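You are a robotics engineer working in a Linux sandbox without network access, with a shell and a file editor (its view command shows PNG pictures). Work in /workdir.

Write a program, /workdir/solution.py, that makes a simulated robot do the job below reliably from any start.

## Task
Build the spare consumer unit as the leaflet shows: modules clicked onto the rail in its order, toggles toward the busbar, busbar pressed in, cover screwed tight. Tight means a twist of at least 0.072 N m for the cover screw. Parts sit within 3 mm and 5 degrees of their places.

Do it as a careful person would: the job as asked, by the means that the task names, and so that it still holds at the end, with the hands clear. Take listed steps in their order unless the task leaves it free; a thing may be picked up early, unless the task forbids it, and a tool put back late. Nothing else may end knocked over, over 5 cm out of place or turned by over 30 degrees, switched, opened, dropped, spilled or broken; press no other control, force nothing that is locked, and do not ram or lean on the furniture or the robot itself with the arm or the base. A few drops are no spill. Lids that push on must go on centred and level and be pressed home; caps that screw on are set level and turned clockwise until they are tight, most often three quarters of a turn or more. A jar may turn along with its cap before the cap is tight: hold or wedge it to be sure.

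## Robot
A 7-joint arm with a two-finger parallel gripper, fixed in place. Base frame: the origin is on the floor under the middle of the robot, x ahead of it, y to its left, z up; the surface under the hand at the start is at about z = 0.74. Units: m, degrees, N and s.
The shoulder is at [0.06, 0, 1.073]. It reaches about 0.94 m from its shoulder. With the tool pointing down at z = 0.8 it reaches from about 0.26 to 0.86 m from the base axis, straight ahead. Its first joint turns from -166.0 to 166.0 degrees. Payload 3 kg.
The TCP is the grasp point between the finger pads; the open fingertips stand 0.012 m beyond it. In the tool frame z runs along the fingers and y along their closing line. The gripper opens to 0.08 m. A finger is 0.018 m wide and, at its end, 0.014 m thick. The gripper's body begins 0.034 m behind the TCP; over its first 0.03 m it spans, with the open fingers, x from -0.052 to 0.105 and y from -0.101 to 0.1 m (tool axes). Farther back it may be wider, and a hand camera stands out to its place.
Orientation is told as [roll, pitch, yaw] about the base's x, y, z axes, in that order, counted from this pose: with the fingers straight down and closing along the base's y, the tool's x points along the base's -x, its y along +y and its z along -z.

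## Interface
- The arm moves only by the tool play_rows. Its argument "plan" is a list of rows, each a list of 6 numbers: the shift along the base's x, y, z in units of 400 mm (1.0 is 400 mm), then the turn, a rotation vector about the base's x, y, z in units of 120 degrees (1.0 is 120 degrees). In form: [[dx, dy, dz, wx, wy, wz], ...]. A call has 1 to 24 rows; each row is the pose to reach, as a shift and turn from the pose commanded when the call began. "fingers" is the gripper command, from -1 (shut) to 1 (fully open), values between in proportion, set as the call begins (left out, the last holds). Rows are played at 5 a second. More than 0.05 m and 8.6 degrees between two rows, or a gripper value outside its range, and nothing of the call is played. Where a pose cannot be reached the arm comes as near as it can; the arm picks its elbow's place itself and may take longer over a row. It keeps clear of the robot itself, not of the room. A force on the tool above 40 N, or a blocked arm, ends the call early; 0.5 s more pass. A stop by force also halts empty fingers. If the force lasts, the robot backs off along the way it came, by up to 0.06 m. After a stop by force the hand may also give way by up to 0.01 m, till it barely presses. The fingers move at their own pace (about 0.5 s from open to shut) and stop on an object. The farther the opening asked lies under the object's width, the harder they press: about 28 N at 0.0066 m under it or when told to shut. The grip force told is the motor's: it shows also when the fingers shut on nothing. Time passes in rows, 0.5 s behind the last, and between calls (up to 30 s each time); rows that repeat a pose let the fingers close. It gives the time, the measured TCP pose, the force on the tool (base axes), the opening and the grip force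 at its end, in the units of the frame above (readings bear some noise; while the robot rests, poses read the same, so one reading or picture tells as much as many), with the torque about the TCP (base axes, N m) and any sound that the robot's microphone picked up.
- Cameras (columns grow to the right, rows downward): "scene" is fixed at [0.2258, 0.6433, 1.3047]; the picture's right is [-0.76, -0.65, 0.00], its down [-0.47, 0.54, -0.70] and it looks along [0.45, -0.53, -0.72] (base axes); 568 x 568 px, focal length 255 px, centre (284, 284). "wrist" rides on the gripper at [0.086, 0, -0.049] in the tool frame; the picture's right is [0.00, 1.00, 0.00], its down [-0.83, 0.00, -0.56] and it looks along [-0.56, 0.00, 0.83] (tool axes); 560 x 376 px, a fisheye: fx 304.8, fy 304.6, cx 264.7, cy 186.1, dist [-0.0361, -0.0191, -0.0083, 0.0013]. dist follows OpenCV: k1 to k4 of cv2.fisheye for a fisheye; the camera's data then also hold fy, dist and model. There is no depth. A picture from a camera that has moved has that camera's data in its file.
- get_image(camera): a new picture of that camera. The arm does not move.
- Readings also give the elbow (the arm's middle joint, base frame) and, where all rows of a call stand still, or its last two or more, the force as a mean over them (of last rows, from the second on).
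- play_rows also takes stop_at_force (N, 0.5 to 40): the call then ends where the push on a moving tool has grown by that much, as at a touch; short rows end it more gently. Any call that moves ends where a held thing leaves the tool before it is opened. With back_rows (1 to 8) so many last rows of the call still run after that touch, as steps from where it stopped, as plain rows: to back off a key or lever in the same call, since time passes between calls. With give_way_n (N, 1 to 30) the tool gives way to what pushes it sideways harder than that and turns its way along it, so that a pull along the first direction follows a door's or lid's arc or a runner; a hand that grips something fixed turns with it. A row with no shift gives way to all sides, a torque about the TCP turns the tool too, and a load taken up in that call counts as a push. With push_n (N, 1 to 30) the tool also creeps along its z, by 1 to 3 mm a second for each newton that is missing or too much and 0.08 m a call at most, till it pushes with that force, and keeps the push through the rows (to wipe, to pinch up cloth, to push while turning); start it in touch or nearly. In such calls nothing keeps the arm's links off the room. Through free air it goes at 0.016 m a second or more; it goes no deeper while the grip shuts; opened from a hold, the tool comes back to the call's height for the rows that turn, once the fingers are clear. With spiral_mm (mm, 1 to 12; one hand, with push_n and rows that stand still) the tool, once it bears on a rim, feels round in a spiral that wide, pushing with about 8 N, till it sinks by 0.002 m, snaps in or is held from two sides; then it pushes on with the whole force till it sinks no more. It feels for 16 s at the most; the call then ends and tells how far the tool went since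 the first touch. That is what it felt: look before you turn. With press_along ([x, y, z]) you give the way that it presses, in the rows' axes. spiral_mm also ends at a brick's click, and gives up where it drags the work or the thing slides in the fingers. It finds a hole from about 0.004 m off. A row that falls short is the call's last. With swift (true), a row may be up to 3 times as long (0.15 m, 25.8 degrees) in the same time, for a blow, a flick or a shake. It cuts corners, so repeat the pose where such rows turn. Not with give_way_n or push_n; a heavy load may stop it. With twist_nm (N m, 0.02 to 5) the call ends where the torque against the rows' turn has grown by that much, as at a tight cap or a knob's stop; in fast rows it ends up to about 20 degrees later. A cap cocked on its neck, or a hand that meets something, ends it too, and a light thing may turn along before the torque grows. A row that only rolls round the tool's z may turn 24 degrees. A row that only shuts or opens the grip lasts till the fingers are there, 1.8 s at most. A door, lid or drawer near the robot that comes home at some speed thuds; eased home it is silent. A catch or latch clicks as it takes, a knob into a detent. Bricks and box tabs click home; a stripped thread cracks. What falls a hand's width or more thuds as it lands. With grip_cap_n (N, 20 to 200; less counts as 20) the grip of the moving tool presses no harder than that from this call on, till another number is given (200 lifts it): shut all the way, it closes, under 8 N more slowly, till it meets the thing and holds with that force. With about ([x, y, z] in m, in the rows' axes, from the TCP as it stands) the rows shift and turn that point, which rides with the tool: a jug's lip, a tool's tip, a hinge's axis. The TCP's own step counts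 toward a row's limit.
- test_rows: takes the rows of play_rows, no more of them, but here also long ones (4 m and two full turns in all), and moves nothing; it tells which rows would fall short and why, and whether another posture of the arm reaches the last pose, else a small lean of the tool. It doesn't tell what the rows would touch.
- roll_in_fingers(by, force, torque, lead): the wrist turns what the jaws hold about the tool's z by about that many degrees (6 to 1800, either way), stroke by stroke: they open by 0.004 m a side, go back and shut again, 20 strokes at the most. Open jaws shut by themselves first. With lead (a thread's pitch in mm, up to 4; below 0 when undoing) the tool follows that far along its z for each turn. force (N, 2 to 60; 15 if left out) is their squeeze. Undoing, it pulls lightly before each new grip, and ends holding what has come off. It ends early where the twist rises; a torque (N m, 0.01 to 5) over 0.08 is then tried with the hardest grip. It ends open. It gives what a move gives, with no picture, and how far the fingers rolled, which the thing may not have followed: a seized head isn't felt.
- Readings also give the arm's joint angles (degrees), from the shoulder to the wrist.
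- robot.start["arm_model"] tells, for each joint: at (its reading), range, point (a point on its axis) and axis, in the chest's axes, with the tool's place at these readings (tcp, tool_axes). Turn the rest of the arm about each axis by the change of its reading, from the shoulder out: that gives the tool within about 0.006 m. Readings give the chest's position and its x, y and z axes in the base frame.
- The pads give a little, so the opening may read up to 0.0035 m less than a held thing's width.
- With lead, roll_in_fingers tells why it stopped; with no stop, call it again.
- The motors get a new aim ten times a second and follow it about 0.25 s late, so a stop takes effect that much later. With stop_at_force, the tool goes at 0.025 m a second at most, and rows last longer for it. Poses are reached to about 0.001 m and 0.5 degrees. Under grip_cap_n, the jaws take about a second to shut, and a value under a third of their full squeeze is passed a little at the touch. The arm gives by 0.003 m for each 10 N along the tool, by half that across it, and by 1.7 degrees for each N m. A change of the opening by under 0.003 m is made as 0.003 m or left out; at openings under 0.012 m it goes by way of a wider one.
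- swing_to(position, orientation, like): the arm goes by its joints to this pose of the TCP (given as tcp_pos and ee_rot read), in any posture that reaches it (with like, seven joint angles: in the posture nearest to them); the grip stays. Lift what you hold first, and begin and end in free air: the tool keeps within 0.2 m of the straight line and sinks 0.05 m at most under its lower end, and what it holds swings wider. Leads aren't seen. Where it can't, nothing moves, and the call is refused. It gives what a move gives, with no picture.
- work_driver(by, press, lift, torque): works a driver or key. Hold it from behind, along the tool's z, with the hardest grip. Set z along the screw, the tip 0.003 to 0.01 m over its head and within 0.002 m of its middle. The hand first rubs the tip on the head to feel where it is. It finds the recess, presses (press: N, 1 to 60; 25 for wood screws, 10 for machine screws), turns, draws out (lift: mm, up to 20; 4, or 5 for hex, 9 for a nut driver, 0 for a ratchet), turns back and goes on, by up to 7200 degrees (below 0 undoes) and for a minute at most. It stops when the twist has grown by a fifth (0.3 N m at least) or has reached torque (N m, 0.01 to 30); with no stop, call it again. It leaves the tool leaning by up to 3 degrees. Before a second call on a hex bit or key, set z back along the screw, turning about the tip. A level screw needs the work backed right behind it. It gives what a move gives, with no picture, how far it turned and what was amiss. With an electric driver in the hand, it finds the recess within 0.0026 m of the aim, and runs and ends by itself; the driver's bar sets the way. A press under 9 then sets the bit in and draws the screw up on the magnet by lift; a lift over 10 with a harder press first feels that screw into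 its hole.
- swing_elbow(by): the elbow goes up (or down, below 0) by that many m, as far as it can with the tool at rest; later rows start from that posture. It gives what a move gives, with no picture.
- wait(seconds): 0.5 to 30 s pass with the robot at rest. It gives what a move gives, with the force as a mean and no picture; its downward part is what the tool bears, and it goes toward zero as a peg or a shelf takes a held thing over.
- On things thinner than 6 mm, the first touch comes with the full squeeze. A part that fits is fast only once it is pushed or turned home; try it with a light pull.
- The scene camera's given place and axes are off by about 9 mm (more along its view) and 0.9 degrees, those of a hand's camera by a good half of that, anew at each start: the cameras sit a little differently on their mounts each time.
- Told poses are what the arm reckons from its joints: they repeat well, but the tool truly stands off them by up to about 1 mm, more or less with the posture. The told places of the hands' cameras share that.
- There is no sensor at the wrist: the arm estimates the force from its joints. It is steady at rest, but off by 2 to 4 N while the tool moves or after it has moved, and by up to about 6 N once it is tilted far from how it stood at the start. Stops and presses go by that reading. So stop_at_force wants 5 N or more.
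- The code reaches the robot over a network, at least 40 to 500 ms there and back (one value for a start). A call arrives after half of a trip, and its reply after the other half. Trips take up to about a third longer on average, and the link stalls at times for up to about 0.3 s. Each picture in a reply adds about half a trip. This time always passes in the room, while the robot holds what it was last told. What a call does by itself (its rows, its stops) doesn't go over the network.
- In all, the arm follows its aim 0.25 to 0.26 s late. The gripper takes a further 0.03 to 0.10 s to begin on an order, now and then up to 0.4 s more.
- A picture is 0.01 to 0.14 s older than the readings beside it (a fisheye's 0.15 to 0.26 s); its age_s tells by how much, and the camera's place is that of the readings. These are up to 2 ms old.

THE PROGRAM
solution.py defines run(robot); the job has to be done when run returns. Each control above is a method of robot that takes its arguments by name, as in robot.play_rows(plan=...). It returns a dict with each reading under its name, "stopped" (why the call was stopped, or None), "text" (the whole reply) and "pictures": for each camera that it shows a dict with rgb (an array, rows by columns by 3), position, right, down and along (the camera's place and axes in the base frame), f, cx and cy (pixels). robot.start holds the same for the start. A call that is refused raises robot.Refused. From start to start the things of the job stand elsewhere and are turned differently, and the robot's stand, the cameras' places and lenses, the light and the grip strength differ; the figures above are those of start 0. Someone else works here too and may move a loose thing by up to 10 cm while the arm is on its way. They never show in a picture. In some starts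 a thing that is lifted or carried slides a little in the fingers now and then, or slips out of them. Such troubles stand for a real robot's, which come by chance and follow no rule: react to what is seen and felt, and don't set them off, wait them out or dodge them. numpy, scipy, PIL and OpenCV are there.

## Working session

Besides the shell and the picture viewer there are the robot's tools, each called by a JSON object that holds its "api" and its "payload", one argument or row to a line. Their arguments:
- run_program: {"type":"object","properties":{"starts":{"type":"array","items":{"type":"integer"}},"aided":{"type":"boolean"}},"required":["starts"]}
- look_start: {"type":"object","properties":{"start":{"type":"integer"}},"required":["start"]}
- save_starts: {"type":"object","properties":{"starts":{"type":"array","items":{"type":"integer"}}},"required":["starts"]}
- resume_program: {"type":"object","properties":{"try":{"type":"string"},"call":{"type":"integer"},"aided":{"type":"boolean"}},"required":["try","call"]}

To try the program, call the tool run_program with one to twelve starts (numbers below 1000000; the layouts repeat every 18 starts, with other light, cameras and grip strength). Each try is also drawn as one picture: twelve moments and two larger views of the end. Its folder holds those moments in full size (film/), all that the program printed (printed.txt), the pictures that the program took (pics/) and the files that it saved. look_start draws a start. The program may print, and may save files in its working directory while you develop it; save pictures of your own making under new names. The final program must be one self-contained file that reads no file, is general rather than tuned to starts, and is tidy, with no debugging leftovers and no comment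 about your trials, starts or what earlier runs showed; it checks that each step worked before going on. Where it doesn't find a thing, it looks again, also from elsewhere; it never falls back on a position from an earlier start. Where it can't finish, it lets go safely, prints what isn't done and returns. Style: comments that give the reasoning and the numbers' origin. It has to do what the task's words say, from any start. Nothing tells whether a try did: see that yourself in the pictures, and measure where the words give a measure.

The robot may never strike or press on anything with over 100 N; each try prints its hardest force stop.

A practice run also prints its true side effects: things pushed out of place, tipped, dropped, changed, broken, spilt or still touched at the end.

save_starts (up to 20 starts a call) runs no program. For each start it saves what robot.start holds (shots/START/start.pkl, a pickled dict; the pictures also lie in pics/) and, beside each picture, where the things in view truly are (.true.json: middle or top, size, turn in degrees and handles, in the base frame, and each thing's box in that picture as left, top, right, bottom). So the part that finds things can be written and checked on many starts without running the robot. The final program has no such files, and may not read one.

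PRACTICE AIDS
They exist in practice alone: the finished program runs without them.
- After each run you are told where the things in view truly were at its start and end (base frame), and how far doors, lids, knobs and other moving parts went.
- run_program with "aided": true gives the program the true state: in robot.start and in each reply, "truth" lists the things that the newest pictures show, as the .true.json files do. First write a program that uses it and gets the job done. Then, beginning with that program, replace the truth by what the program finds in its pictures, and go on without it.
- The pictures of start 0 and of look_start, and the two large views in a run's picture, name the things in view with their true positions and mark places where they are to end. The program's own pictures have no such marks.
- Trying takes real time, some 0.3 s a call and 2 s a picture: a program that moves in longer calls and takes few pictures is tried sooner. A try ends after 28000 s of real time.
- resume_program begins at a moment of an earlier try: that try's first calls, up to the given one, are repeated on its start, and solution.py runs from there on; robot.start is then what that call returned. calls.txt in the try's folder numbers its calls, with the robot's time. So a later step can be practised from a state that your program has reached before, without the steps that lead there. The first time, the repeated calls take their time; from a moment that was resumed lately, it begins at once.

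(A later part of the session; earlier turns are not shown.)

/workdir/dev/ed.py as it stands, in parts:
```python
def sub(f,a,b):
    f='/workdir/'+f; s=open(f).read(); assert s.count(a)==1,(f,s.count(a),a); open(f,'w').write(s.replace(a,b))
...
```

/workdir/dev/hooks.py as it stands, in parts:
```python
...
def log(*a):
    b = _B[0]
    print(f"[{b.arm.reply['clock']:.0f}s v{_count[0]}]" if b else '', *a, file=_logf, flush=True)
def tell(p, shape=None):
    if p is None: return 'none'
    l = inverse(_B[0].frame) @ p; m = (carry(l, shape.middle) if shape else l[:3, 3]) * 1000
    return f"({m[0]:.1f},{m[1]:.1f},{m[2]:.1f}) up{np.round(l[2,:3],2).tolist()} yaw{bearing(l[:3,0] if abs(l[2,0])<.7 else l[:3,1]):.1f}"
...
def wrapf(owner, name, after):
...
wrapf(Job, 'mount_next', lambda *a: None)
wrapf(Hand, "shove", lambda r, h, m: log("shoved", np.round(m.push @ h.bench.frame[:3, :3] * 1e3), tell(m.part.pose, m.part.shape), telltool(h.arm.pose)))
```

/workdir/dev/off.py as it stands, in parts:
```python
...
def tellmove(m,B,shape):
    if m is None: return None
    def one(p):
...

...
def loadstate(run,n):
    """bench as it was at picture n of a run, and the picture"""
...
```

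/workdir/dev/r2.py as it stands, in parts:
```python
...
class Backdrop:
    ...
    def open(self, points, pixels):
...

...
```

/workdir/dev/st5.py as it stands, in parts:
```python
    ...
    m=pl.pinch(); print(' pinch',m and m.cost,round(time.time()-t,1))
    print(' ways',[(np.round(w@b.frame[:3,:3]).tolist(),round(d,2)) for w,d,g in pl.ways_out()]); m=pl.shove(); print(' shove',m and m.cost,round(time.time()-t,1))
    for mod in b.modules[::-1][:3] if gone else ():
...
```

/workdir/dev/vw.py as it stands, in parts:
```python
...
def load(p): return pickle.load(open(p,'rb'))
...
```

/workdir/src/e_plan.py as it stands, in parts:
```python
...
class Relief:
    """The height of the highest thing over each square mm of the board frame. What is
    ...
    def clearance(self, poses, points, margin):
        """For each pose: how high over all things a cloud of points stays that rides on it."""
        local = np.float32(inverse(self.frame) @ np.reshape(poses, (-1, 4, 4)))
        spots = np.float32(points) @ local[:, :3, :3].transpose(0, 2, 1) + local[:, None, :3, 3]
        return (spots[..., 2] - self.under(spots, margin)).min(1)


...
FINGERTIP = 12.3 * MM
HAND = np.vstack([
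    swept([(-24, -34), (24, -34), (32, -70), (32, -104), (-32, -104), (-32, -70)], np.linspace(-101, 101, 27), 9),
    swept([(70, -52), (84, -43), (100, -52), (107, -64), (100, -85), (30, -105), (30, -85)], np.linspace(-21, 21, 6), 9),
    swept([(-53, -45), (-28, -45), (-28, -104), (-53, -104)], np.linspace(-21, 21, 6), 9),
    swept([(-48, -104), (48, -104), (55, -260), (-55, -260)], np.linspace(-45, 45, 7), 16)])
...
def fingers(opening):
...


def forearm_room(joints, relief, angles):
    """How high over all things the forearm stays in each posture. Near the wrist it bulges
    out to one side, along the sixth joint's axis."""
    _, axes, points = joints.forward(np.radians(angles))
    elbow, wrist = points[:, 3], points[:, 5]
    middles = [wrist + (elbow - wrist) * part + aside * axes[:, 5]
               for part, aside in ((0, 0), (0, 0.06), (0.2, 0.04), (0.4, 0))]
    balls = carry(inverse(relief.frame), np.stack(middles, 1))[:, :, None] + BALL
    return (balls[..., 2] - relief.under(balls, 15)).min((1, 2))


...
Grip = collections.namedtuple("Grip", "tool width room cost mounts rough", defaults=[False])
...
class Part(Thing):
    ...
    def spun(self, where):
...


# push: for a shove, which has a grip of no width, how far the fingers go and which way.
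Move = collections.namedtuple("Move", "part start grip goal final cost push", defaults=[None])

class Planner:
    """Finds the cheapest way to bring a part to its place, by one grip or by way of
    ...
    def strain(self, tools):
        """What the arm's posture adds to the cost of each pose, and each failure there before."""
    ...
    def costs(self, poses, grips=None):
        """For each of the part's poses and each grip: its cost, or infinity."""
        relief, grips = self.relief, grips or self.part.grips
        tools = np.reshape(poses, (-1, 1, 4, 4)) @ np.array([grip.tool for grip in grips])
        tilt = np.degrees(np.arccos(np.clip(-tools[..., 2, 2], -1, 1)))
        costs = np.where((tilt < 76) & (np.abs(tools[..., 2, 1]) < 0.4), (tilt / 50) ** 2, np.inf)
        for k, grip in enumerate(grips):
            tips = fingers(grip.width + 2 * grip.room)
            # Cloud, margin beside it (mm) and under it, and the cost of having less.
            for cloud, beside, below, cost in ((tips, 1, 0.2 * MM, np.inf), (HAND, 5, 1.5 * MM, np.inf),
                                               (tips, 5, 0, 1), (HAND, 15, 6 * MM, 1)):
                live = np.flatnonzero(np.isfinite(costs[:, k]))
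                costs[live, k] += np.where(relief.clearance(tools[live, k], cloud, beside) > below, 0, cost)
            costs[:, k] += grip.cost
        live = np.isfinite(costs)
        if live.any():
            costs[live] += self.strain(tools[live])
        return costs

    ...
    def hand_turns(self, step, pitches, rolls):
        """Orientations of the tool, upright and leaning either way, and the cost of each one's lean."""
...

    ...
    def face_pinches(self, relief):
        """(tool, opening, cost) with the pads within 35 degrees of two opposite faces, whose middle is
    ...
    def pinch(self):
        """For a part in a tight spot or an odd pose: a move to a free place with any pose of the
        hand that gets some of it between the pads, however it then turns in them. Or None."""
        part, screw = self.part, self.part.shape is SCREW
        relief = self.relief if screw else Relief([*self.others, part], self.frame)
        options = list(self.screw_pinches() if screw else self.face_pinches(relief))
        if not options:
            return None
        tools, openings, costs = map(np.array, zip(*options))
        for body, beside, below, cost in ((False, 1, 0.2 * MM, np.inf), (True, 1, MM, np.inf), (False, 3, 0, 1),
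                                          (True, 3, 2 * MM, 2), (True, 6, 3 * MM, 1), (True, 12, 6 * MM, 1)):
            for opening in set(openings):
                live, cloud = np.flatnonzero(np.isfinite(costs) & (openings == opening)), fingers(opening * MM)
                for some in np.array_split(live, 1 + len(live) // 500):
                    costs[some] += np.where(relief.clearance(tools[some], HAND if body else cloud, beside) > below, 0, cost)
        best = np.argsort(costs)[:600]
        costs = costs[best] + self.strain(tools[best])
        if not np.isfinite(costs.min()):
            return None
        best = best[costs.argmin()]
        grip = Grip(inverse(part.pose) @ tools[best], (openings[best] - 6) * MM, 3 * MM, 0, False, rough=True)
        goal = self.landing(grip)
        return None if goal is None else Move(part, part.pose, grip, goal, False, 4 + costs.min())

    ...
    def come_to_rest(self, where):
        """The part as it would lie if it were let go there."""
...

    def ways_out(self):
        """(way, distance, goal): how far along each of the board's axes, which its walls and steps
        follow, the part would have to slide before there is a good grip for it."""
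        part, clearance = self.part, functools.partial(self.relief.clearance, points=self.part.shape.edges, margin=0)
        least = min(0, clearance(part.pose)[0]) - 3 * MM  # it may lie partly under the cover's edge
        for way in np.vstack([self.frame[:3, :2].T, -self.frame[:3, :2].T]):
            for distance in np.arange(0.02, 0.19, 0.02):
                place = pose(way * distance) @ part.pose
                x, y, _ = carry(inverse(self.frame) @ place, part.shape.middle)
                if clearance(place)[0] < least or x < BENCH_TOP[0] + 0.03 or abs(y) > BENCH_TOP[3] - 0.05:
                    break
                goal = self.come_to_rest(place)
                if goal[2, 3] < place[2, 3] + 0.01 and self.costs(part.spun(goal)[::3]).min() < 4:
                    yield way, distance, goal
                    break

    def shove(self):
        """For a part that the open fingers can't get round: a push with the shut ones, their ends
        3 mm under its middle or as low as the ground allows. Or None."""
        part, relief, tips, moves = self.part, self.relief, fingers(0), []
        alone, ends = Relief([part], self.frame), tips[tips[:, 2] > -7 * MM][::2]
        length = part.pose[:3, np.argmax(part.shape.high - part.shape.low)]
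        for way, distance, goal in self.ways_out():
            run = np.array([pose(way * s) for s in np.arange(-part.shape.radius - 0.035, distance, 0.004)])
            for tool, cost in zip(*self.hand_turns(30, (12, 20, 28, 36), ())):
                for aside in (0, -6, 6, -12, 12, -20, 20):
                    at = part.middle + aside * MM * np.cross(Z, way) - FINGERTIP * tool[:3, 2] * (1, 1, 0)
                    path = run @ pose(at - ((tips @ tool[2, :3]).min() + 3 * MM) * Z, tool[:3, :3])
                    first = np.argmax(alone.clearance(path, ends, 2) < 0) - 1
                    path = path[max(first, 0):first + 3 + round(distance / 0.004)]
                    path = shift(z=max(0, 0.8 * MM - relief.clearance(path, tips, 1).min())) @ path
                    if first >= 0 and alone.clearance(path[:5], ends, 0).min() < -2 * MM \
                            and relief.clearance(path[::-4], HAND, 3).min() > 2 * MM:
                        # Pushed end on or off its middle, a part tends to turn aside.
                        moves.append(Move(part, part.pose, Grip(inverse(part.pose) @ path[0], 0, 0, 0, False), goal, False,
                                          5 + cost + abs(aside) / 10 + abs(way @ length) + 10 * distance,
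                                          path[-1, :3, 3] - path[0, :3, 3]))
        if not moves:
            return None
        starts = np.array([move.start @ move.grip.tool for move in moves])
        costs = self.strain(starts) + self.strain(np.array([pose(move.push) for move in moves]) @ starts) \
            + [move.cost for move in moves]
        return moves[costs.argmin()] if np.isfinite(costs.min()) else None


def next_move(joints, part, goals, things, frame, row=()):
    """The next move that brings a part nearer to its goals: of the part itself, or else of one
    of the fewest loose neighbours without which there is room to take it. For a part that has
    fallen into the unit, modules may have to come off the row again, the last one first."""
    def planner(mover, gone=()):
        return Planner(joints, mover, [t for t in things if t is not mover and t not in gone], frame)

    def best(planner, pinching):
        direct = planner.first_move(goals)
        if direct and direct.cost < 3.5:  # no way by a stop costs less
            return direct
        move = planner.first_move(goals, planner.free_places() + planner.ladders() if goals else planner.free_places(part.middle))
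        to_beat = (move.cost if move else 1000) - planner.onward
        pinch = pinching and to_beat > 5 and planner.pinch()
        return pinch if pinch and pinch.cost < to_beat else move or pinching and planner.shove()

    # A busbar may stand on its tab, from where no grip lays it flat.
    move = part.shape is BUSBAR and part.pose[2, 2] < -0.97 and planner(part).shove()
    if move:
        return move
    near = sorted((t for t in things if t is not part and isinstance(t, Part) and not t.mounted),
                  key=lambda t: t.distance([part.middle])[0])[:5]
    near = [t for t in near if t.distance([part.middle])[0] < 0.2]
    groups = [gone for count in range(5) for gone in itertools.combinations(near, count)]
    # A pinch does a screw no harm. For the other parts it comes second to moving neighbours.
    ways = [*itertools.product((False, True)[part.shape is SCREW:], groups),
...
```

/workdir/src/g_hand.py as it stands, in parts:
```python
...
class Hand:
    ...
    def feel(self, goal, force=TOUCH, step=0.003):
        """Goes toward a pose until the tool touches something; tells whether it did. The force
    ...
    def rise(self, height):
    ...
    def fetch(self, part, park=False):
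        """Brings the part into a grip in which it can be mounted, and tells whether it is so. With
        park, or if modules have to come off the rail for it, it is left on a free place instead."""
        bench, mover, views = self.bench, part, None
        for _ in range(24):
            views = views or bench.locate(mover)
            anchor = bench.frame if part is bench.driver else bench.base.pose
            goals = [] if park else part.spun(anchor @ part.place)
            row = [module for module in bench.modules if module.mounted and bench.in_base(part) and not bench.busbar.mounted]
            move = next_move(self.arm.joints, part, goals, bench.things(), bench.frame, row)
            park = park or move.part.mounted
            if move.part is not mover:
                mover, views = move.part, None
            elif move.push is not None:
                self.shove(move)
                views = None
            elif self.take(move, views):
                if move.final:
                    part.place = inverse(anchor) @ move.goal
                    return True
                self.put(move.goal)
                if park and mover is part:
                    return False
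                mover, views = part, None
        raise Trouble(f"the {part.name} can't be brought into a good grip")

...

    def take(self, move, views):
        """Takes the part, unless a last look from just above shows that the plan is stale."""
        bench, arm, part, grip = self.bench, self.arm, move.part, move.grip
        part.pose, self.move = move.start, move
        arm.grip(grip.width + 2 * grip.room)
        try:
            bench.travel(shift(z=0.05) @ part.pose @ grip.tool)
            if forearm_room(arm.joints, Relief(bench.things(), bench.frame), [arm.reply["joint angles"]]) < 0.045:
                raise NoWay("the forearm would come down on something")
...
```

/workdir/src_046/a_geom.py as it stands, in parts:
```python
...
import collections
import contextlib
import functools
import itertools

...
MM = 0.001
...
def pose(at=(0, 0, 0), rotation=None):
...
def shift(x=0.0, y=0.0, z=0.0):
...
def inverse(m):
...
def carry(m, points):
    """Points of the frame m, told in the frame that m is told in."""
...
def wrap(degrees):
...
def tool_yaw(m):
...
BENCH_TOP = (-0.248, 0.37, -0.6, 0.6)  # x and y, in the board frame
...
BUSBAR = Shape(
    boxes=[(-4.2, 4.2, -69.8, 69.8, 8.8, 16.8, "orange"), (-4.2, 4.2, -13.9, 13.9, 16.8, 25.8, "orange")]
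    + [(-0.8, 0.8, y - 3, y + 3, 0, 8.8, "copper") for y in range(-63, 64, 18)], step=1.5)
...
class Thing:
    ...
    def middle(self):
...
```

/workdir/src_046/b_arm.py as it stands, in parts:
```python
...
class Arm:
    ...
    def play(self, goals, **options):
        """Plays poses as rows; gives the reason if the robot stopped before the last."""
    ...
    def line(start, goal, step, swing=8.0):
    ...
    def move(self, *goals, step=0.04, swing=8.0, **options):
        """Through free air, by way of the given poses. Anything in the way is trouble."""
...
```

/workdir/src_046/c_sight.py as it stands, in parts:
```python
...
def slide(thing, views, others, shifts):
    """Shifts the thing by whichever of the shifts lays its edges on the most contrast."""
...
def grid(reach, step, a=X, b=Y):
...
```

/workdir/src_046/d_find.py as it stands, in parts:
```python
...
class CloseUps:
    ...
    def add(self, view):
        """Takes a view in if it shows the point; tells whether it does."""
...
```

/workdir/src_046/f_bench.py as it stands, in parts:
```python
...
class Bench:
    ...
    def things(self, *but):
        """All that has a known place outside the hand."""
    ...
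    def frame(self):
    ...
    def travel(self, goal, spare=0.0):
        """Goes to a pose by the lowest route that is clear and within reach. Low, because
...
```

```bash
cd /workdir; cp src/e_plan.py /tmp/e_plan_shove.py; cp src/g_hand.py /tmp/g_hand_shove.py; cat > /tmp/e1.py <<'EOF'
from ed import *
f='src/e_plan.py'
s=open(f).read(); a=s.index('    def shove('); z=s.index('def next_move(')
s=s[:a]+'''    def drag(self):
        """For a part that the open fingers can't get round: a move in which the ends of the shut
        ones press on its top and slide it along. Or None."""
        part, relief, tips, options = self.part, self.relief, fingers(0), []
        turns, leans = self.hand_turns(30, (10, 18, 26, 34, 42), (8,))
        offsets = grid(0.006, 0.003, *self.frame[:3, :2].T)
        tools = np.vstack([pose(part.middle + at - self.frame[:3, 3]) @ turns @ shift(z=-FINGERTIP) for at in offsets])
        costs = np.add.outer(np.linalg.norm(offsets, axis=1) / (5 * MM), leans).ravel()
        tools[:, 2, 3] -= Relief([part], self.frame).clearance(tools, tips[tips[:, 2] > 0.009], 0)
        for way, distance, goal in self.ways_out():
            live = np.argsort(costs)
            for cloud, beside, run in itertools.product((tips[::2], HAND), (2,), np.arange(0, distance + MM, 0.01)):
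                live = np.concatenate([some[relief.clearance(pose(way * run) @ tools[some], cloud, beside) > 3.5 * MM]
                                       for some in np.array_split(live, 1 + len(live) // 500)])
            live = live[:200]
            if len(live):
                totals = costs[live] + self.strain(tools[live]) + self.strain(pose(way * distance) @ tools[live])
                grip = Grip(inverse(part.pose) @ tools[live[totals.argmin()]], 0, 0, 0, False)
                options.append(Move(part, part.pose, grip, goal, False, 5 + totals.min() + 20 * distance, way * distance))
        return min((move for move in options if np.isfinite(move.cost)), key=lambda move: move.cost, default=None)


'''+s[z:]
s=s.replace('planner.shove()','planner.drag()').replace('planner(part).shove()','planner(part).drag()').replace('# push: for a shove, which has a grip of no width, how far the fingers go and which way.','# slide: for a move that only drags the part, how far the fingers go and which way.').replace('final cost push"','final cost slide"')
s=s.replace('''            for cloud, beside, run in itertools.product((tips[::2], HAND), (2,), np.arange(0, distance + MM, 0.01)):
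                live = np.concatenate([some[relief.clearance(pose(way * run) @ tools[some], cloud, beside) > 3.5 * MM]
''','''            for cloud, run in itertools.product((tips, HAND), np.arange(0, distance + MM, 0.01)):
                live = np.concatenate([some[relief.clearance(pose(way * run) @ tools[some], cloud, 2) > 3 * MM]
''')
open(f,'w').write(s)
f='src/g_hand.py'
sub(f,'''            elif move.push is not None:
                self.shove(move)
''','''            elif move.slide is not None:
                self.drag(move)
''')
s=open(f).read(); a=s.index('    def shove('); z=s.index('    def take(')
s=s[:a]+'''    def drag(self, move):
        """Slides a part under the shut fingers, which press on it with about 6 N. That is noted
        like a failure, so that it is done another way if it has to be done again."""
        arm, part, start = self.arm, move.part, move.start @ move.grip.tool
        part.failures.append(start)
        arm.grip(0)
        self.bench.travel(shift(z=0.03) @ start)
        if self.feel(shift(z=-0.006) @ start, step=0.003) and arm.pose[2, 3] < start[2, 3] + 4 * MM:
            arm.play([shift(z=-0.002) @ arm.pose] * 2)
            if not arm.play(arm.line(arm.aim, pose(move.slide) @ arm.aim, 0.004), stop_at_force=15):
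                part.pose = move.goal
        arm.aim = arm.pose
        self.rise(0.05)

'''+s[z:]
open(f,'w').write(s)
sub('dev/hooks.py','''wrapf(Hand, "shove", lambda r, h, m: log("shoved", np.round(m.push @''','''wrapf(Hand, "drag", lambda r, h, m: log("dragged", np.round(m.slide @''')
sub('dev/st4.py',"'shove'","'drag'"); sub('dev/st5.py',"m=pl.shove(); print(' shove',m and m.cost,","m=pl.drag(); print(' drag',m and (round(m.cost,1),np.round(m.slide@b.frame[:3,:3],3),tellmove(m,b.frame,part.shape)),")
EOF
PYTHONPATH=dev python3 /tmp/e1.py; export OMP_NUM_THREADS=1
./o st5.py busbar "[9,0,7,15,17]" | grep -v "breaker\|blank" & ./o st5.py screw "[28,33,56,57]" > /tmp/a.txt; wait; cat /tmp/a.txt; W=150 ./lg 047_start102 0 130 | cut -c1-150 | head -40; grep -n get_image runs/047_start102/calls.txt | sed -n 19,30p
```

```text
9 044_start88 (-57.6,22.1,8.1) up[1.0, 0.0, 0.0] yaw88 base (0.8,0.6,34.5) up[0.0, 0.0, 1.0] yaw-0
 regular inf first None
 pinch None 3.4
 ways [([1.0, 0.0, 0.0], np.float64(0.04)), ([-1.0, -0.0, -0.0], np.float64(0.04))]
 drag None 4.3
0 047_start102 (-57.9,8.1,8.1) up[1.0, 0.0, 0.0] yaw89 base (0.6,0.7,34.5) up[-0.0, 0.0, 1.0] yaw0
 regular 2.000000050555914 first (-57.9,8.1,8.1) up[-1.0, -0.0, 0.0] yaw-91 tool yaw 89 pitch -0 -> (-140.0,300.0,4.2) up[-1.0, 0.0, 0.0] yaw-90 tool yaw 90 pitch 0 w26 
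 pinch None 3.8
 ways [([1.0, -0.0, -0.0], np.float64(0.04)), ([-1.0, 0.0, 0.0], np.float64(0.08))]
 drag None 5.0
7 044_start79 (-104.3,28.9,4.2) up[-1.0, -0.0, 0.0] yaw80 base (0.6,0.4,34.4) up[0.0, -0.0, 1.0] yaw-0
 regular inf first None
 pinch 18.593987137511995 3.1
 ways [([0.0, 1.0, -0.0], np.float64(0.1)), ([-0.0, -1.0, 0.0], np.float64(0.14))]
 drag (np.float64(7.0), array([ 0. ,  0.1, -0. ]), '(-104.3,28.9,4.2) up[-1.0, -0.0, 0.0] yaw80 tool yaw -180 pitch 0 -> (-104.3,128.9,4.2) up[-1.0, 0.0, -0.0] yaw80 tool yaw 180 pitch -0 w0 ') 10.9
15 047_start105 (-95.3,-1.7,4.2) up[-1.0, 0.0, 0.0] yaw85 base (-0.2,0.4,34.5) up[-0.0, -0.0, 1.0] yaw-0
 regular inf first None
 pinch 12.407026049239445 3.9
 ways [([-0.0, 1.0, 0.0], np.float64(0.12)), ([-1.0, 0.0, 0.0], np.float64(0.02))]
 drag (np.float64(5.4), array([-0.02,  0.  ,  0.  ]), '(-95.3,-1.7,4.2) up[-1.0, 0.0, 0.0] yaw85 tool yaw -180 pitch 0 -> (-115.3,-1.7,4.2) up[-1.0, -0.0, -0.0] yaw85 tool yaw 180 pitch -0 w0 ') 7.3
17 044_start79 (-111.9,-15.0,4.2) up[-1.0, -0.0, 0.0] yaw102 base (0.6,0.4,34.4) up[0.0, -0.0, 1.0] yaw-0
 regular inf first None
 pinch 12.38339603871098 3.6
 ways [([0.0, 1.0, -0.0], np.float64(0.02)), ([-0.0, -1.0, 0.0], np.float64(0.08))]
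 drag (np.float64(5.4), array([ 0.  ,  0.02, -0.  ]), '(-111.9,-15.0,4.2) up[-1.0, -0.0, 0.0] yaw102 tool yaw 30 pitch -0 -> (-111.9,5.0,4.2) up[-1.0, 0.0, -0.0] yaw102 tool yaw 30 pitch 0 w0 ') 8.3
28 044_start86 (-51.2,139.0,3.6) up[-0.0, 0.99, 0.14] yaw25 base (-0.0,0.5,34.5) up[-0.0, 0.0, 1.0] yaw0
 regular inf first None
 pinch None 1.5
 ways [([-0.0, 1.0, 0.0], np.float64(0.04)), ([-1.0, 0.0, -0.0], np.float64(0.06))]
 drag (np.float64(7.5), array([-0.  ,  0.04,  0.  ]), '(-51.2,139.0,3.6) up[-0.0, 0.99, 0.14] yaw25 tool yaw 90 pitch 34 -> (-51.2,179.0,3.7) up[-0.0, 0.99, 0.16] yaw25 tool yaw 90 pitch 35 w0 ') 2.6
33 047_start96 (-86.9,-59.9,3.6) up[0.0, 0.99, 0.14] yaw123 base (0.5,0.4,34.5) up[0.0, 0.0, 1.0] yaw0
 regular inf first None
 pinch None 1.3
 ways [([-1.0, -0.0, -0.0], np.float64(0.1)), ([-0.0, -1.0, 0.0], np.float64(0.14))]
 drag None 2.5
56 044_start73 (-87.3,111.8,3.6) up[0.0, 0.99, 0.14] yaw26 base (0.5,0.5,34.5) up[-0.0, -0.0, 1.0] yaw-0
 regular inf first None
 pinch None 1.4
 ways [([0.0, 1.0, 0.0], np.float64(0.04)), ([-1.0, -0.0, -0.0], np.float64(0.04))]
 drag (np.float64(7.0), array([0.  , 0.04, 0.  ]), '(-87.3,111.8,3.6) up[0.0, 0.99, 0.14] yaw26 tool yaw 180 pitch 18 -> (-87.3,151.8,3.7) up[0.0, 0.99, 0.16] yaw26 tool yaw 180 pitch 18 w0 ') 2.4
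57 044_start79 (-83.6,-132.7,3.6) up[0.0, 0.99, 0.14] yaw96 base (0.7,0.6,34.5) up[0.0, -0.0, 1.0] yaw-0
 regular inf first None
 pinch None 1.4
 ways [([-1.0, -0.0, 0.0], np.float64(0.02)), ([-0.0, -1.0, 0.0], np.float64(0.12))]
 drag (np.float64(7.2), array([-0.02,  0.  ,  0.  ]), '(-83.6,-132.7,3.6) up[0.0, 0.99, 0.14] yaw96 tool yaw -180 pitch 18 -> (-103.6,-132.7,3.7) up[0.0, 0.99, 0.16] yaw96 tool yaw -180 pitch 19 w0 ') 2.2
[66s v19] find cover 0.75 (10.0,-287.9,25.7) yaw-0.0
[66s v19] find screwdriver 0.35 (-114.7,-295.1,11.8) up[-0.0, 1.0, 0.05] yaw-179.8
[66s v19] find green breaker 0.46 (-114.9,295.0,37.6) yaw-0.1
[66s v19] find red breaker 0.53 (15.0,190.0,37.6) yaw-0.3
[66s v19] find blue breaker 0.62 (-114.9,195.2,37.7) yaw-0.2
[66s v19] find blue breaker 0.41 (-114.9,385.1,37.6) yaw0.4
[66s v19] find yellow breaker 0.51 (15.3,389.8,37.6) yaw0.3
[66s v19] find yellow breaker 0.43 (-114.9,245.1,37.7) yaw-0.2
[66s v19] find main switch 0.52 (14.9,259.9,37.6) yaw-0.1
[66s v19] find safety switch 0.55 (15.1,329.9,37.6) yaw0.4
[66s v19] find blank module 0.49 (-114.9,340.1,34.0) yaw0.1
[66s v19] find busbar 0.62 (-187.7,39.1,4.2) up[-1.0, -0.0, 0.0] yaw-111.0
[99s v20]   screw 1 0.89 (-114.0,35.8,3.7) yaw-52.4
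[103s v21]   screw 2 0.87 (-114.4,36.0,3.7) yaw-52.7
[109s v22]   screw 1 0.89 (-160.2,-286.4,3.7) yaw127.8
[113s v23]   screw 2 0.88 (-160.1,-286.3,3.7) yaw127.4
[118s v24] move main switch (15.3,259.9,37.7) yaw-0.0 (15.3,261.9,60.0) y90 p-12 -> (-0.0,-81.0,44.1) yaw-0.0 (0.0,-79.0,66.5) y90 p-12 w45 cost 0.1 F
[128s v25]   feel False (15.1,262.5,59.9) y90 p-12 F [1.2 1.2 2.1]
[129s v25]   lowered (15.2,260.2,37.7) yaw0.4 (15.2,262.4,60.0) y90 p-12
58:58 66.6 s get_image
61:61 99.3 s get_image
64:64 103.4 s get_image
67:67 109.1 s get_image
70:70 113.2 s get_image
73:73 118.2 s get_image
77:77 123.6 s get_image
82:82 130.0 s get_image
86:86 135.8 s get_image
104:104 158.1 s get_image
123:123 175.2 s get_image
130:130 183.7 s get_image
```

```bash
cd /workdir; cat > /tmp/e1.py <<'EOF'
from ed import *
f='src/e_plan.py'
sub(f,'''def forearm_room(''','''def between_pads(opening):
    """Where nothing but the part may stand, lest it be gripped too: from 3 mm inside the fingers' ends."""
    return np.array([(x, y, FINGERTIP - 3 * MM) for x in (-4 * MM, 4 * MM) for y in np.arange(-opening / 2, opening / 2, 2 * MM)])


def forearm_room(''')
sub(f,'''            tips = fingers(grip.width + 2 * grip.room)
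            # Cloud''','''            tips, between = (cloud(grip.width + 2 * grip.room) for cloud in (fingers, between_pads))
            # Cloud''')
sub(f,'''((tips, 1, 0.2 * MM, np.inf), (HAND, 5, 1.5 * MM, np.inf),
''','''((tips, 1, 0.2 * MM, np.inf), (between, 0, 0, np.inf), (HAND, 5, 1.5 * MM, np.inf),
''')
sub(f,'''        for body, beside, below, cost in ((False, 1,''','''        for opening in set(openings):
            live = np.flatnonzero(openings == opening)
            costs[live[self.relief.clearance(tools[live], between_pads(opening * MM), 0) < 0]] = np.inf
        for body, beside, below, cost in ((False, 1,''')
sub(f,'''                for some in np.array_split(live, 1 + len(live) // 500):
                    costs[some] += np.where(relief.clearance(tools[some], HAND if body else cloud, beside) > below, 0, cost)
''','''                costs[live] += np.where(relief.clearance(tools[live], HAND if body else cloud, beside) > below, 0, cost)
''')
sub(f,'''        local = np.float32(inverse(self.frame) @ np.reshape(poses, (-1, 4, 4)))
''','''        local = np.float32(inverse(self.frame) @ np.reshape(poses, (-1, 4, 4)))
        if len(local) > 500:  # in parts, to spare memory
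            return np.concatenate([self.clearance(part, points, margin) for part in np.array_split(poses, len(local) // 250)])
''')
s=open(f).read(); a=s.index('        part, relief, tips, options = self.part, self.relief, fingers(0), []'); z=s.index('            if len(live):\n                totals')
s=s[:a]+'''        part, tips, options = self.part, fingers(0), []
        turns, leans = self.hand_turns(30, (10, 18, 26, 34, 42), (8,))
        length = part.pose[:3, :3] @ (part.shape.high - part.shape.low)
        offsets = np.vstack([grid(0.005, 0.005, *self.frame[:3, :2].T) + share * length for share in (0, -0.15, 0.15, -0.3, 0.3)])
        tools = np.vstack([pose(part.middle + at - self.frame[:3, 3]) @ turns @ shift(z=-FINGERTIP) for at in offsets])
        tools[:, 2, 3] -= Relief([part], self.frame).clearance(tools, tips[tips[:, 2] > 0.009], 0)
        costs = np.add.outer(np.linalg.norm(offsets, axis=1) / (15 * MM), leans).ravel()

        def clear(live, moved):
            for cloud in (tips, HAND):
                live = live[self.relief.clearance(pose(moved) @ tools[live], cloud, 2) > 3 * MM]
            return live

        starts = clear(np.argsort(costs), np.zeros(3))
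        starts = starts[np.isfinite(self.strain(tools[starts[:2000]]))][:400] if len(starts) else starts
        for way, distance, goal in self.ways_out() if len(starts) else ():
            live = functools.reduce(clear, np.outer(np.arange(0.01, distance + MM, 0.01), way), starts)
'''+s[z:]
s=s.replace('''        starts = clear(np.argsort(costs), np.zeros(3))
        starts = starts[np.isfinite(self.strain(tools[starts[:2000]]))][:400] if len(starts) else starts
        for way''','''        starts = clear(np.argsort(costs), np.zeros(3))[:1000]
        for way''')
open(f,'w').write(s)
EOF
PYTHONPATH=dev python3 /tmp/e1.py; export OMP_NUM_THREADS=1
./o st5.py busbar "[9,0,7,1]" | grep -v "breaker\|blank" & ./o st5.py screw "[28,33]" > /tmp/a.txt; wait; cat /tmp/a.txt
```

```text
9 044_start88 (-57.6,22.1,8.1) up[1.0, 0.0, 0.0] yaw88 base (0.8,0.6,34.5) up[0.0, 0.0, 1.0] yaw-0
 regular inf first None
 pinch None 3.2
 ways [([1.0, 0.0, 0.0], np.float64(0.04)), ([-1.0, -0.0, -0.0], np.float64(0.04))]
 drag None 4.2
0 047_start102 (-57.9,8.1,8.1) up[1.0, 0.0, 0.0] yaw89 base (0.6,0.7,34.5) up[-0.0, 0.0, 1.0] yaw0
 regular inf first None
 pinch None 2.3
 ways [([1.0, -0.0, -0.0], np.float64(0.04)), ([-1.0, 0.0, 0.0], np.float64(0.08))]
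 drag None 3.3
7 044_start79 (-104.3,28.9,4.2) up[-1.0, -0.0, 0.0] yaw80 base (0.6,0.4,34.4) up[0.0, -0.0, 1.0] yaw-0
 regular inf first None
 pinch 18.593987137511995 3.2
 ways [([0.0, 1.0, -0.0], np.float64(0.1)), ([-0.0, -1.0, 0.0], np.float64(0.14))]
 drag (np.float64(7.0), array([ 0. ,  0.1, -0. ]), '(-104.3,28.9,4.2) up[-1.0, -0.0, 0.0] yaw80 tool yaw -180 pitch 0 -> (-104.3,128.9,4.2) up[-1.0, 0.0, -0.0] yaw80 tool yaw 180 pitch -0 w0 ') 6.2
1 047_start110 (-58.9,11.2,8.1) up[1.0, -0.0, 0.0] yaw89 base (-0.1,0.2,34.4) up[0.0, -0.0, 1.0] yaw-0
 regular inf first None
 pinch None 2.1
 ways [([1.0, 0.0, 0.0], np.float64(0.04)), ([-1.0, -0.0, -0.0], np.float64(0.04))]
 drag None 3.2
28 044_start86 (-51.2,139.0,3.6) up[-0.0, 0.99, 0.14] yaw25 base (-0.0,0.5,34.5) up[-0.0, 0.0, 1.0] yaw0
 regular inf first None
 pinch None 1.2
 ways [([-0.0, 1.0, 0.0], np.float64(0.04)), ([-1.0, 0.0, -0.0], np.float64(0.06))]
 drag (np.float64(6.7), array([-0.  ,  0.04,  0.  ]), '(-51.2,139.0,3.6) up[-0.0, 0.99, 0.14] yaw25 tool yaw 90 pitch 18 -> (-51.2,179.0,3.7) up[-0.0, 0.99, 0.16] yaw25 tool yaw 90 pitch 19 w0 ') 2.1
33 047_start96 (-86.9,-59.9,3.6) up[0.0, 0.99, 0.14] yaw123 base (0.5,0.4,34.5) up[0.0, 0.0, 1.0] yaw0
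 regular inf first None
 pinch None 1.3
 ways [([-1.0, -0.0, -0.0], np.float64(0.1)), ([-0.0, -1.0, 0.0], np.float64(0.14))]
 drag (np.float64(16.2), array([-0.1, -0. , -0. ]), '(-86.9,-59.9,3.6) up[0.0, 0.99, 0.14] yaw123 tool yaw -180 pitch 18 -> (-186.9,-59.9,3.7) up[0.0, 0.99, 0.16] yaw123 tool yaw -180 pitch 19 w0 ') 2.5
```

```bash
cd /workdir; cat > /tmp/e1.py <<'EOF'
from ed import *
f='src/e_plan.py'
s=open(f).read(); a=s.index('    def ways_out('); z=s.index('    def drag(')
s=s[:a]+'''    def ways_out(self):
        """(way, distance, goal): how far along each of the board's axes, which its walls and steps
        follow, the part has to slide before there is a good grip, or at its first step a pinch."""
        there = copy.copy(self)
        there.part, shape, start = copy.copy(self.part), self.part.shape, self.part.pose
        for way in np.vstack([self.frame[:3, :2].T, -self.frame[:3, :2].T]):
            for step, distance in enumerate(np.arange(0.015, 0.19, 0.02)):
                place = pose(way * distance) @ start
                x, y, _ = carry(inverse(self.frame) @ place, shape.middle)
                passed = np.vstack([carry(place, shape.edges) - way * back for back in np.arange(0, 0.014, 0.002)])
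                if x < BENCH_TOP[0] + 0.03 or abs(y) > BENCH_TOP[3] - 0.05 \\
                        or min(thing.distance(passed + 2 * MM * Z).min() for thing in self.others) < -MM:
                    break
                there.part.pose = goal = self.come_to_rest(place)
                if self.costs(there.part.spun(goal)[::3]).min() < 4 or not step and there.pinch():
                    yield way, distance, goal
                    break

'''+s[z:]
open(f,'w').write(s)
sub('src/a_geom.py','import contextlib\n','import contextlib\nimport copy\n')
EOF
PYTHONPATH=dev python3 /tmp/e1.py; export OMP_NUM_THREADS=1
./o st5.py busbar "[9,0,7,1]" | grep -v "breaker\|blank" & ./o st5.py screw "[28,33,56,57]" > /tmp/a.txt; wait; cat /tmp/a.txt
```

```text
9 044_start88 (-57.6,22.1,8.1) up[1.0, 0.0, 0.0] yaw88 base (0.8,0.6,34.5) up[0.0, 0.0, 1.0] yaw-0
 regular inf first None
 pinch None 3.4
 ways [([0.0, 1.0, -0.0], np.float64(0.02)), ([-0.0, -1.0, 0.0], np.float64(0.02))]
 drag (np.float64(6.1), array([ 0.   ,  0.015, -0.   ]), '(-57.6,22.1,8.1) up[1.0, 0.0, 0.0] yaw88 tool yaw -0 pitch -0 -> (-57.6,37.1,46.0) up[1.0, -0.0, 0.0] yaw88 tool yaw 0 pitch -0 w0 ') 10.3
0 047_start102 (-57.9,8.1,8.1) up[1.0, 0.0, 0.0] yaw89 base (0.6,0.7,34.5) up[-0.0, 0.0, 1.0] yaw0
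 regular inf first None
 pinch None 2.4
 ways [([-0.0, 1.0, -0.0], np.float64(0.02)), ([0.0, -1.0, 0.0], np.float64(0.02))]
 drag (np.float64(5.3), array([ 0.   , -0.015,  0.   ]), '(-57.9,8.1,8.1) up[1.0, 0.0, 0.0] yaw89 tool yaw 0 pitch 0 -> (-57.9,-6.9,46.0) up[1.0, 0.0, 0.0] yaw89 tool yaw -0 pitch -0 w0 ') 8.6
7 044_start79 (-104.3,28.9,4.2) up[-1.0, -0.0, 0.0] yaw80 base (0.6,0.4,34.4) up[0.0, -0.0, 1.0] yaw-0
 regular inf first None
 pinch 18.593987137511995 2.9
 ways [([0.0, 1.0, -0.0], np.float64(0.02)), ([-0.0, -1.0, 0.0], np.float64(0.02))]
 drag (np.float64(5.3), array([-0.   ,  0.015, -0.   ]), '(-104.3,28.9,4.2) up[-1.0, -0.0, 0.0] yaw80 tool yaw -180 pitch 0 -> (-104.3,43.9,4.2) up[-1.0, 0.0, -0.0] yaw80 tool yaw 180 pitch -0 w0 ') 20.7
1 047_start110 (-58.9,11.2,8.1) up[1.0, -0.0, 0.0] yaw89 base (-0.1,0.2,34.4) up[0.0, -0.0, 1.0] yaw-0
 regular inf first None
 pinch None 2.1
 ways [([0.0, 1.0, 0.0], np.float64(0.02)), ([-0.0, -1.0, -0.0], np.float64(0.02))]
 drag (np.float64(5.6), array([-0.   , -0.015, -0.   ]), '(-58.9,11.2,8.1) up[1.0, -0.0, 0.0] yaw89 tool yaw 180 pitch 0 -> (-58.9,-3.8,46.0) up[1.0, -0.0, 0.0] yaw89 tool yaw 180 pitch 0 w0 ') 8.3
28 044_start86 (-51.2,139.0,3.6) up[-0.0, 0.99, 0.14] yaw25 base (-0.0,0.5,34.5) up[-0.0, 0.0, 1.0] yaw0
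 regular inf first None
 pinch None 1.3
 ways [([1.0, -0.0, 0.0], np.float64(0.02)), ([-0.0, 1.0, 0.0], np.float64(0.02)), ([-1.0, 0.0, -0.0], np.float64(0.02))]
 drag (np.float64(6.2), array([ 0.015, -0.   ,  0.   ]), '(-51.2,139.0,3.6) up[-0.0, 0.99, 0.14] yaw25 tool yaw 90 pitch 18 -> (-36.2,139.0,74.8) up[-0.0, 0.99, 0.16] yaw25 tool yaw 90 pitch 19 w0 ') 7.4
33 047_start96 (-86.9,-59.9,3.6) up[0.0, 0.99, 0.14] yaw123 base (0.5,0.4,34.5) up[0.0, 0.0, 1.0] yaw0
 regular inf first None
 pinch None 1.2
 ways [([0.0, 1.0, -0.0], np.float64(0.02)), ([-1.0, -0.0, -0.0], np.float64(0.02)), ([-0.0, -1.0, 0.0], np.float64(0.02))]
 drag (np.float64(6.2), array([ 0.   ,  0.015, -0.   ]), '(-86.9,-59.9,3.6) up[0.0, 0.99, 0.14] yaw123 tool yaw -180 pitch 18 -> (-86.9,-44.9,74.8) up[0.0, 0.99, 0.16] yaw123 tool yaw -180 pitch 19 w0 ') 7.2
56 044_start73 (-87.3,111.8,3.6) up[0.0, 0.99, 0.14] yaw26 base (0.5,0.5,34.5) up[-0.0, -0.0, 1.0] yaw-0
 regular inf first None
 pinch None 1.3
 ways [([0.0, 1.0, 0.0], np.float64(0.04)), ([-1.0, -0.0, -0.0], np.float64(0.02))]
 drag (np.float64(6.1), array([-0.015, -0.   , -0.   ]), '(-87.3,111.8,3.6) up[0.0, 0.99, 0.14] yaw26 tool yaw 180 pitch 18 -> (-102.3,111.8,3.7) up[0.0, 0.99, 0.16] yaw26 tool yaw 180 pitch 18 w0 ') 11.0
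57 044_start79 (-83.6,-132.7,3.6) up[0.0, 0.99, 0.14] yaw96 base (0.7,0.6,34.5) up[0.0, -0.0, 1.0] yaw-0
 regular inf first None
 pinch None 1.4
 ways [([1.0, 0.0, -0.0], np.float64(0.02)), ([0.0, 1.0, -0.0], np.float64(0.02)), ([-1.0, -0.0, 0.0], np.float64(0.02)), ([-0.0, -1.0, 0.0], np.float64(0.02))]
 drag (np.float64(6.4), array([-0.   ,  0.015, -0.   ]), '(-83.6,-132.7,3.6) up[0.0, 0.99, 0.14] yaw96 tool yaw -180 pitch 18 -> (-83.6,-117.7,74.8) up[0.0, 0.99, 0.16] yaw96 tool yaw -180 pitch 19 w0 ') 11.3
```

```bash
cd /workdir; cat > /tmp/e1.py <<'EOF'
from ed import *
f='src/e_plan.py'
sub(f,'''                if self.costs(there.part.spun(goal)[::3]).min() < 4 or not step and there.pinch():
                    yield way, distance, goal
                    break
''','''                if (goal - place)[:3] @ np.r_[shape.middle, 1] @ Z > 0.008:  # partly under an edge, it isn't on it
                    continue
                pinch = not step and there.pinch()
                if pinch and pinch.cost < 10 or self.costs(there.part.spun(goal)[::3]).min() < 4:
                    yield way, distance, goal
                    break
''')
sub(f,'''                if (goal - place)[:3] @ np.r_[shape.middle, 1] @ Z > 0.008:  # partly under an edge, it isn't on it
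''','''                if there.part.middle[2] > self.part.middle[2] + 0.008:  # it is still partly under an edge
''')
sub(f,'''        return pinch if pinch and pinch.cost < to_beat else move or pinching and planner.drag()
''','''        if pinch and pinch.cost < to_beat:
            move, to_beat = pinch, pinch.cost
        drag = pinching and to_beat > 12 and planner.drag()
        return drag if drag and drag.cost + 5 < to_beat else move
''')
EOF
PYTHONPATH=dev python3 /tmp/e1.py; export OMP_NUM_THREADS=1
cat > dev/st6.py <<'EOF'
from fall import *
drops=pickle.load(open(f'/workdir/data/drops_busbar.pkl','rb'))
for i in (0,9):
    run,n,k,p=drops[i]; b,v=loadstate(run,n); b.held=None; part=b.busbar
    for dx in (.01,.015,.02):
        part.pose=pose(dx*b.frame[:3,0])@p
        pl=Planner(b.arm.joints,part,b.things(part,*b.modules),b.frame); part.pose=pl.come_to_rest(part.pose)
        o=list(pl.face_pinches(Relief([*pl.others,part],b.frame))); m=pl.pinch()
        print(i,tell(part,b.frame),pl.costs(part.spun(part.pose)).min(),len(o),m and (m.cost,tellmove(m,b.frame,BUSBAR)))
EOF
./o st6.py & ./o st5.py screw "[28,33,56,57]" > /tmp/a.txt; wait; grep -v regular /tmp/a.txt
```

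```text
0 (-47.9,8.1,8.1) up[1.0, 0.0, 0.0] yaw89 inf 8 None
0 (-42.9,8.1,8.1) up[1.0, 0.0, 0.0] yaw89 inf 4 None
0 (-37.9,8.1,8.1) up[1.0, 0.0, 0.0] yaw89 inf 4 None
9 (-47.6,22.1,8.1) up[1.0, -0.0, 0.0] yaw88 inf 4 None
9 (-42.6,22.1,8.1) up[1.0, -0.0, 0.0] yaw88 inf 4 None
9 (-37.6,22.1,8.1) up[1.0, -0.0, 0.0] yaw88 inf 4 None
28 044_start86 (-51.2,139.0,3.6) up[-0.0, 0.99, 0.14] yaw25 base (-0.0,0.5,34.5) up[-0.0, 0.0, 1.0] yaw0
 pinch None 1.0
 ways [([-0.0, 1.0, 0.0], np.float64(0.02)), ([-1.0, 0.0, -0.0], np.float64(0.08))]
 drag (np.float64(6.2), array([-0.   ,  0.015,  0.   ]), '(-51.2,139.0,3.6) up[-0.0, 0.99, 0.14] yaw25 tool yaw 90 pitch 18 -> (-51.2,154.0,3.7) up[-0.0, 0.99, 0.16] yaw25 tool yaw 90 pitch 19 w0 ') 7.7
33 047_start96 (-86.9,-59.9,3.6) up[0.0, 0.99, 0.14] yaw123 base (0.5,0.4,34.5) up[0.0, 0.0, 1.0] yaw0
 pinch None 0.9
 ways [([-1.0, -0.0, -0.0], np.float64(0.1)), ([-0.0, -1.0, 0.0], np.float64(0.14))]
 drag (np.float64(10.8), array([-0.095, -0.   , -0.   ]), '(-86.9,-59.9,3.6) up[0.0, 0.99, 0.14] yaw123 tool yaw -180 pitch 18 -> (-181.9,-59.9,3.7) up[0.0, 0.99, 0.16] yaw123 tool yaw -180 pitch 19 w0 ') 6.9
56 044_start73 (-87.3,111.8,3.6) up[0.0, 0.99, 0.14] yaw26 base (0.5,0.5,34.5) up[-0.0, -0.0, 1.0] yaw-0
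 pinch None 1.3
 ways [([0.0, 1.0, 0.0], np.float64(0.04)), ([-1.0, -0.0, -0.0], np.float64(0.02))]
 drag (np.float64(6.1), array([-0.015, -0.   , -0.   ]), '(-87.3,111.8,3.6) up[0.0, 0.99, 0.14] yaw26 tool yaw 180 pitch 18 -> (-102.3,111.8,3.7) up[0.0, 0.99, 0.16] yaw26 tool yaw 180 pitch 18 w0 ') 11.3
57 044_start79 (-83.6,-132.7,3.6) up[0.0, 0.99, 0.14] yaw96 base (0.7,0.6,34.5) up[0.0, -0.0, 1.0] yaw-0
 pinch None 1.2
 ways [([-1.0, -0.0, 0.0], np.float64(0.02)), ([-0.0, -1.0, 0.0], np.float64(0.02))]
 drag (np.float64(6.4), array([-0.015,  0.   ,  0.   ]), '(-83.6,-132.7,3.6) up[0.0, 0.99, 0.14] yaw96 tool yaw -180 pitch 18 -> (-98.6,-132.7,3.7) up[0.0, 0.99, 0.16] yaw96 tool yaw -180 pitch 19 w0 ') 11.9
```

```bash
cd /workdir; cat > dev/st6.py <<'EOF'
from fall import *
drops=pickle.load(open(f'/workdir/data/drops_busbar.pkl','rb'))
for i in (0,):
    run,n,k,p=drops[i]; b,v=loadstate(run,n); b.held=None; part=b.busbar
    for dx in (.015,):
        part.pose=pose(dx*b.frame[:3,0])@p
        pl=Planner(b.arm.joints,part,b.things(part,*b.modules),b.frame); part.pose=pl.come_to_rest(part.pose)
        R=Relief([*pl.others,part],b.frame)
        for t,o,c in pl.face_pinches(R):
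            l=inverse(b.frame)@t; print(np.round(l[:3,3]*1e3,1),round(wrap(tool_yaw(l))),np.round(l[2,:3],2),o,round(c,1),R.clearance(t,fingers(o*MM),1),R.clearance(t,HAND,1),pl.relief.clearance(t,between_pads(o*MM),0),pl.strain(t[None]))
        for g in part.grips:
            for s in part.spun(part.pose):
                t=s@g.tool
                if t[2,2]<-.9 and g.width>.027: print('reg',np.round((inverse(b.frame)@t)[:3,3]*1e3,1),pl.relief.clearance(t,fingers(g.width+2*g.room),1),[pl.relief.clearance(t,HAND,m) for m in (1,3,5)])
EOF
export OMP_NUM_THREADS=1; ./o st6.py
```

```text
[-29.7 -55.5  21.1] -15 [-0.5  -0.   -0.87] 16 7.5 [0.0006] [-0.01750302] [0.00709808] [7.88]
[-29.7 -55.5  21.1] 165 [ 0.5   0.   -0.87] 16 7.5 [0.0006] [-0.01750302] [0.00709808] [0.00484578]
[-31.   71.6  21.6] 9 [-0.71 -0.1  -0.7 ] 16 8.6 [0.0006] [-0.03279486] [0.00781077] [inf]
[-31.   71.6  21.6] -171 [ 0.71  0.1  -0.7 ] 16 8.6 [0.0006] [-0.03279486] [0.00761395] [7.88]
reg [-59.7   8.3  18.5] [-0.02185705] [array([0.00829615], dtype=float32), array([0.00829615], dtype=float32), array([-0.01624054], dtype=float32)]
reg [-59.7   8.3  18.5] [-0.02185705] [array([0.00829615], dtype=float32), array([0.00829615], dtype=float32), array([-0.01624054], dtype=float32)]
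reg [-59.7   8.3  18.5] [-0.02185705] [array([0.00829615], dtype=float32), array([0.00829615], dtype=float32), array([-0.01624054], dtype=float32)]
reg [-59.7   8.3  18.5] [-0.02185705] [array([0.00829615], dtype=float32), array([0.00829615], dtype=float32), array([-0.01624054], dtype=float32)]
reg [-57.3   8.2  16.9] [0.0007] [array([0.0091], dtype=float32), array([0.0091], dtype=float32), array([-0.01709999], dtype=float32)]
reg [-57.3   8.2  16.9] [0.0007] [array([0.0091], dtype=float32), array([0.0091], dtype=float32), array([-0.01709999], dtype=float32)]
reg [-57.3   8.2  16.9] [0.0007] [array([0.0091], dtype=float32), array([0.0091], dtype=float32), array([-0.01709999], dtype=float32)]
reg [-57.3   8.2  16.9] [0.0007] [array([0.0091], dtype=float32), array([0.0091], dtype=float32), array([-0.01709999], dtype=float32)]
```

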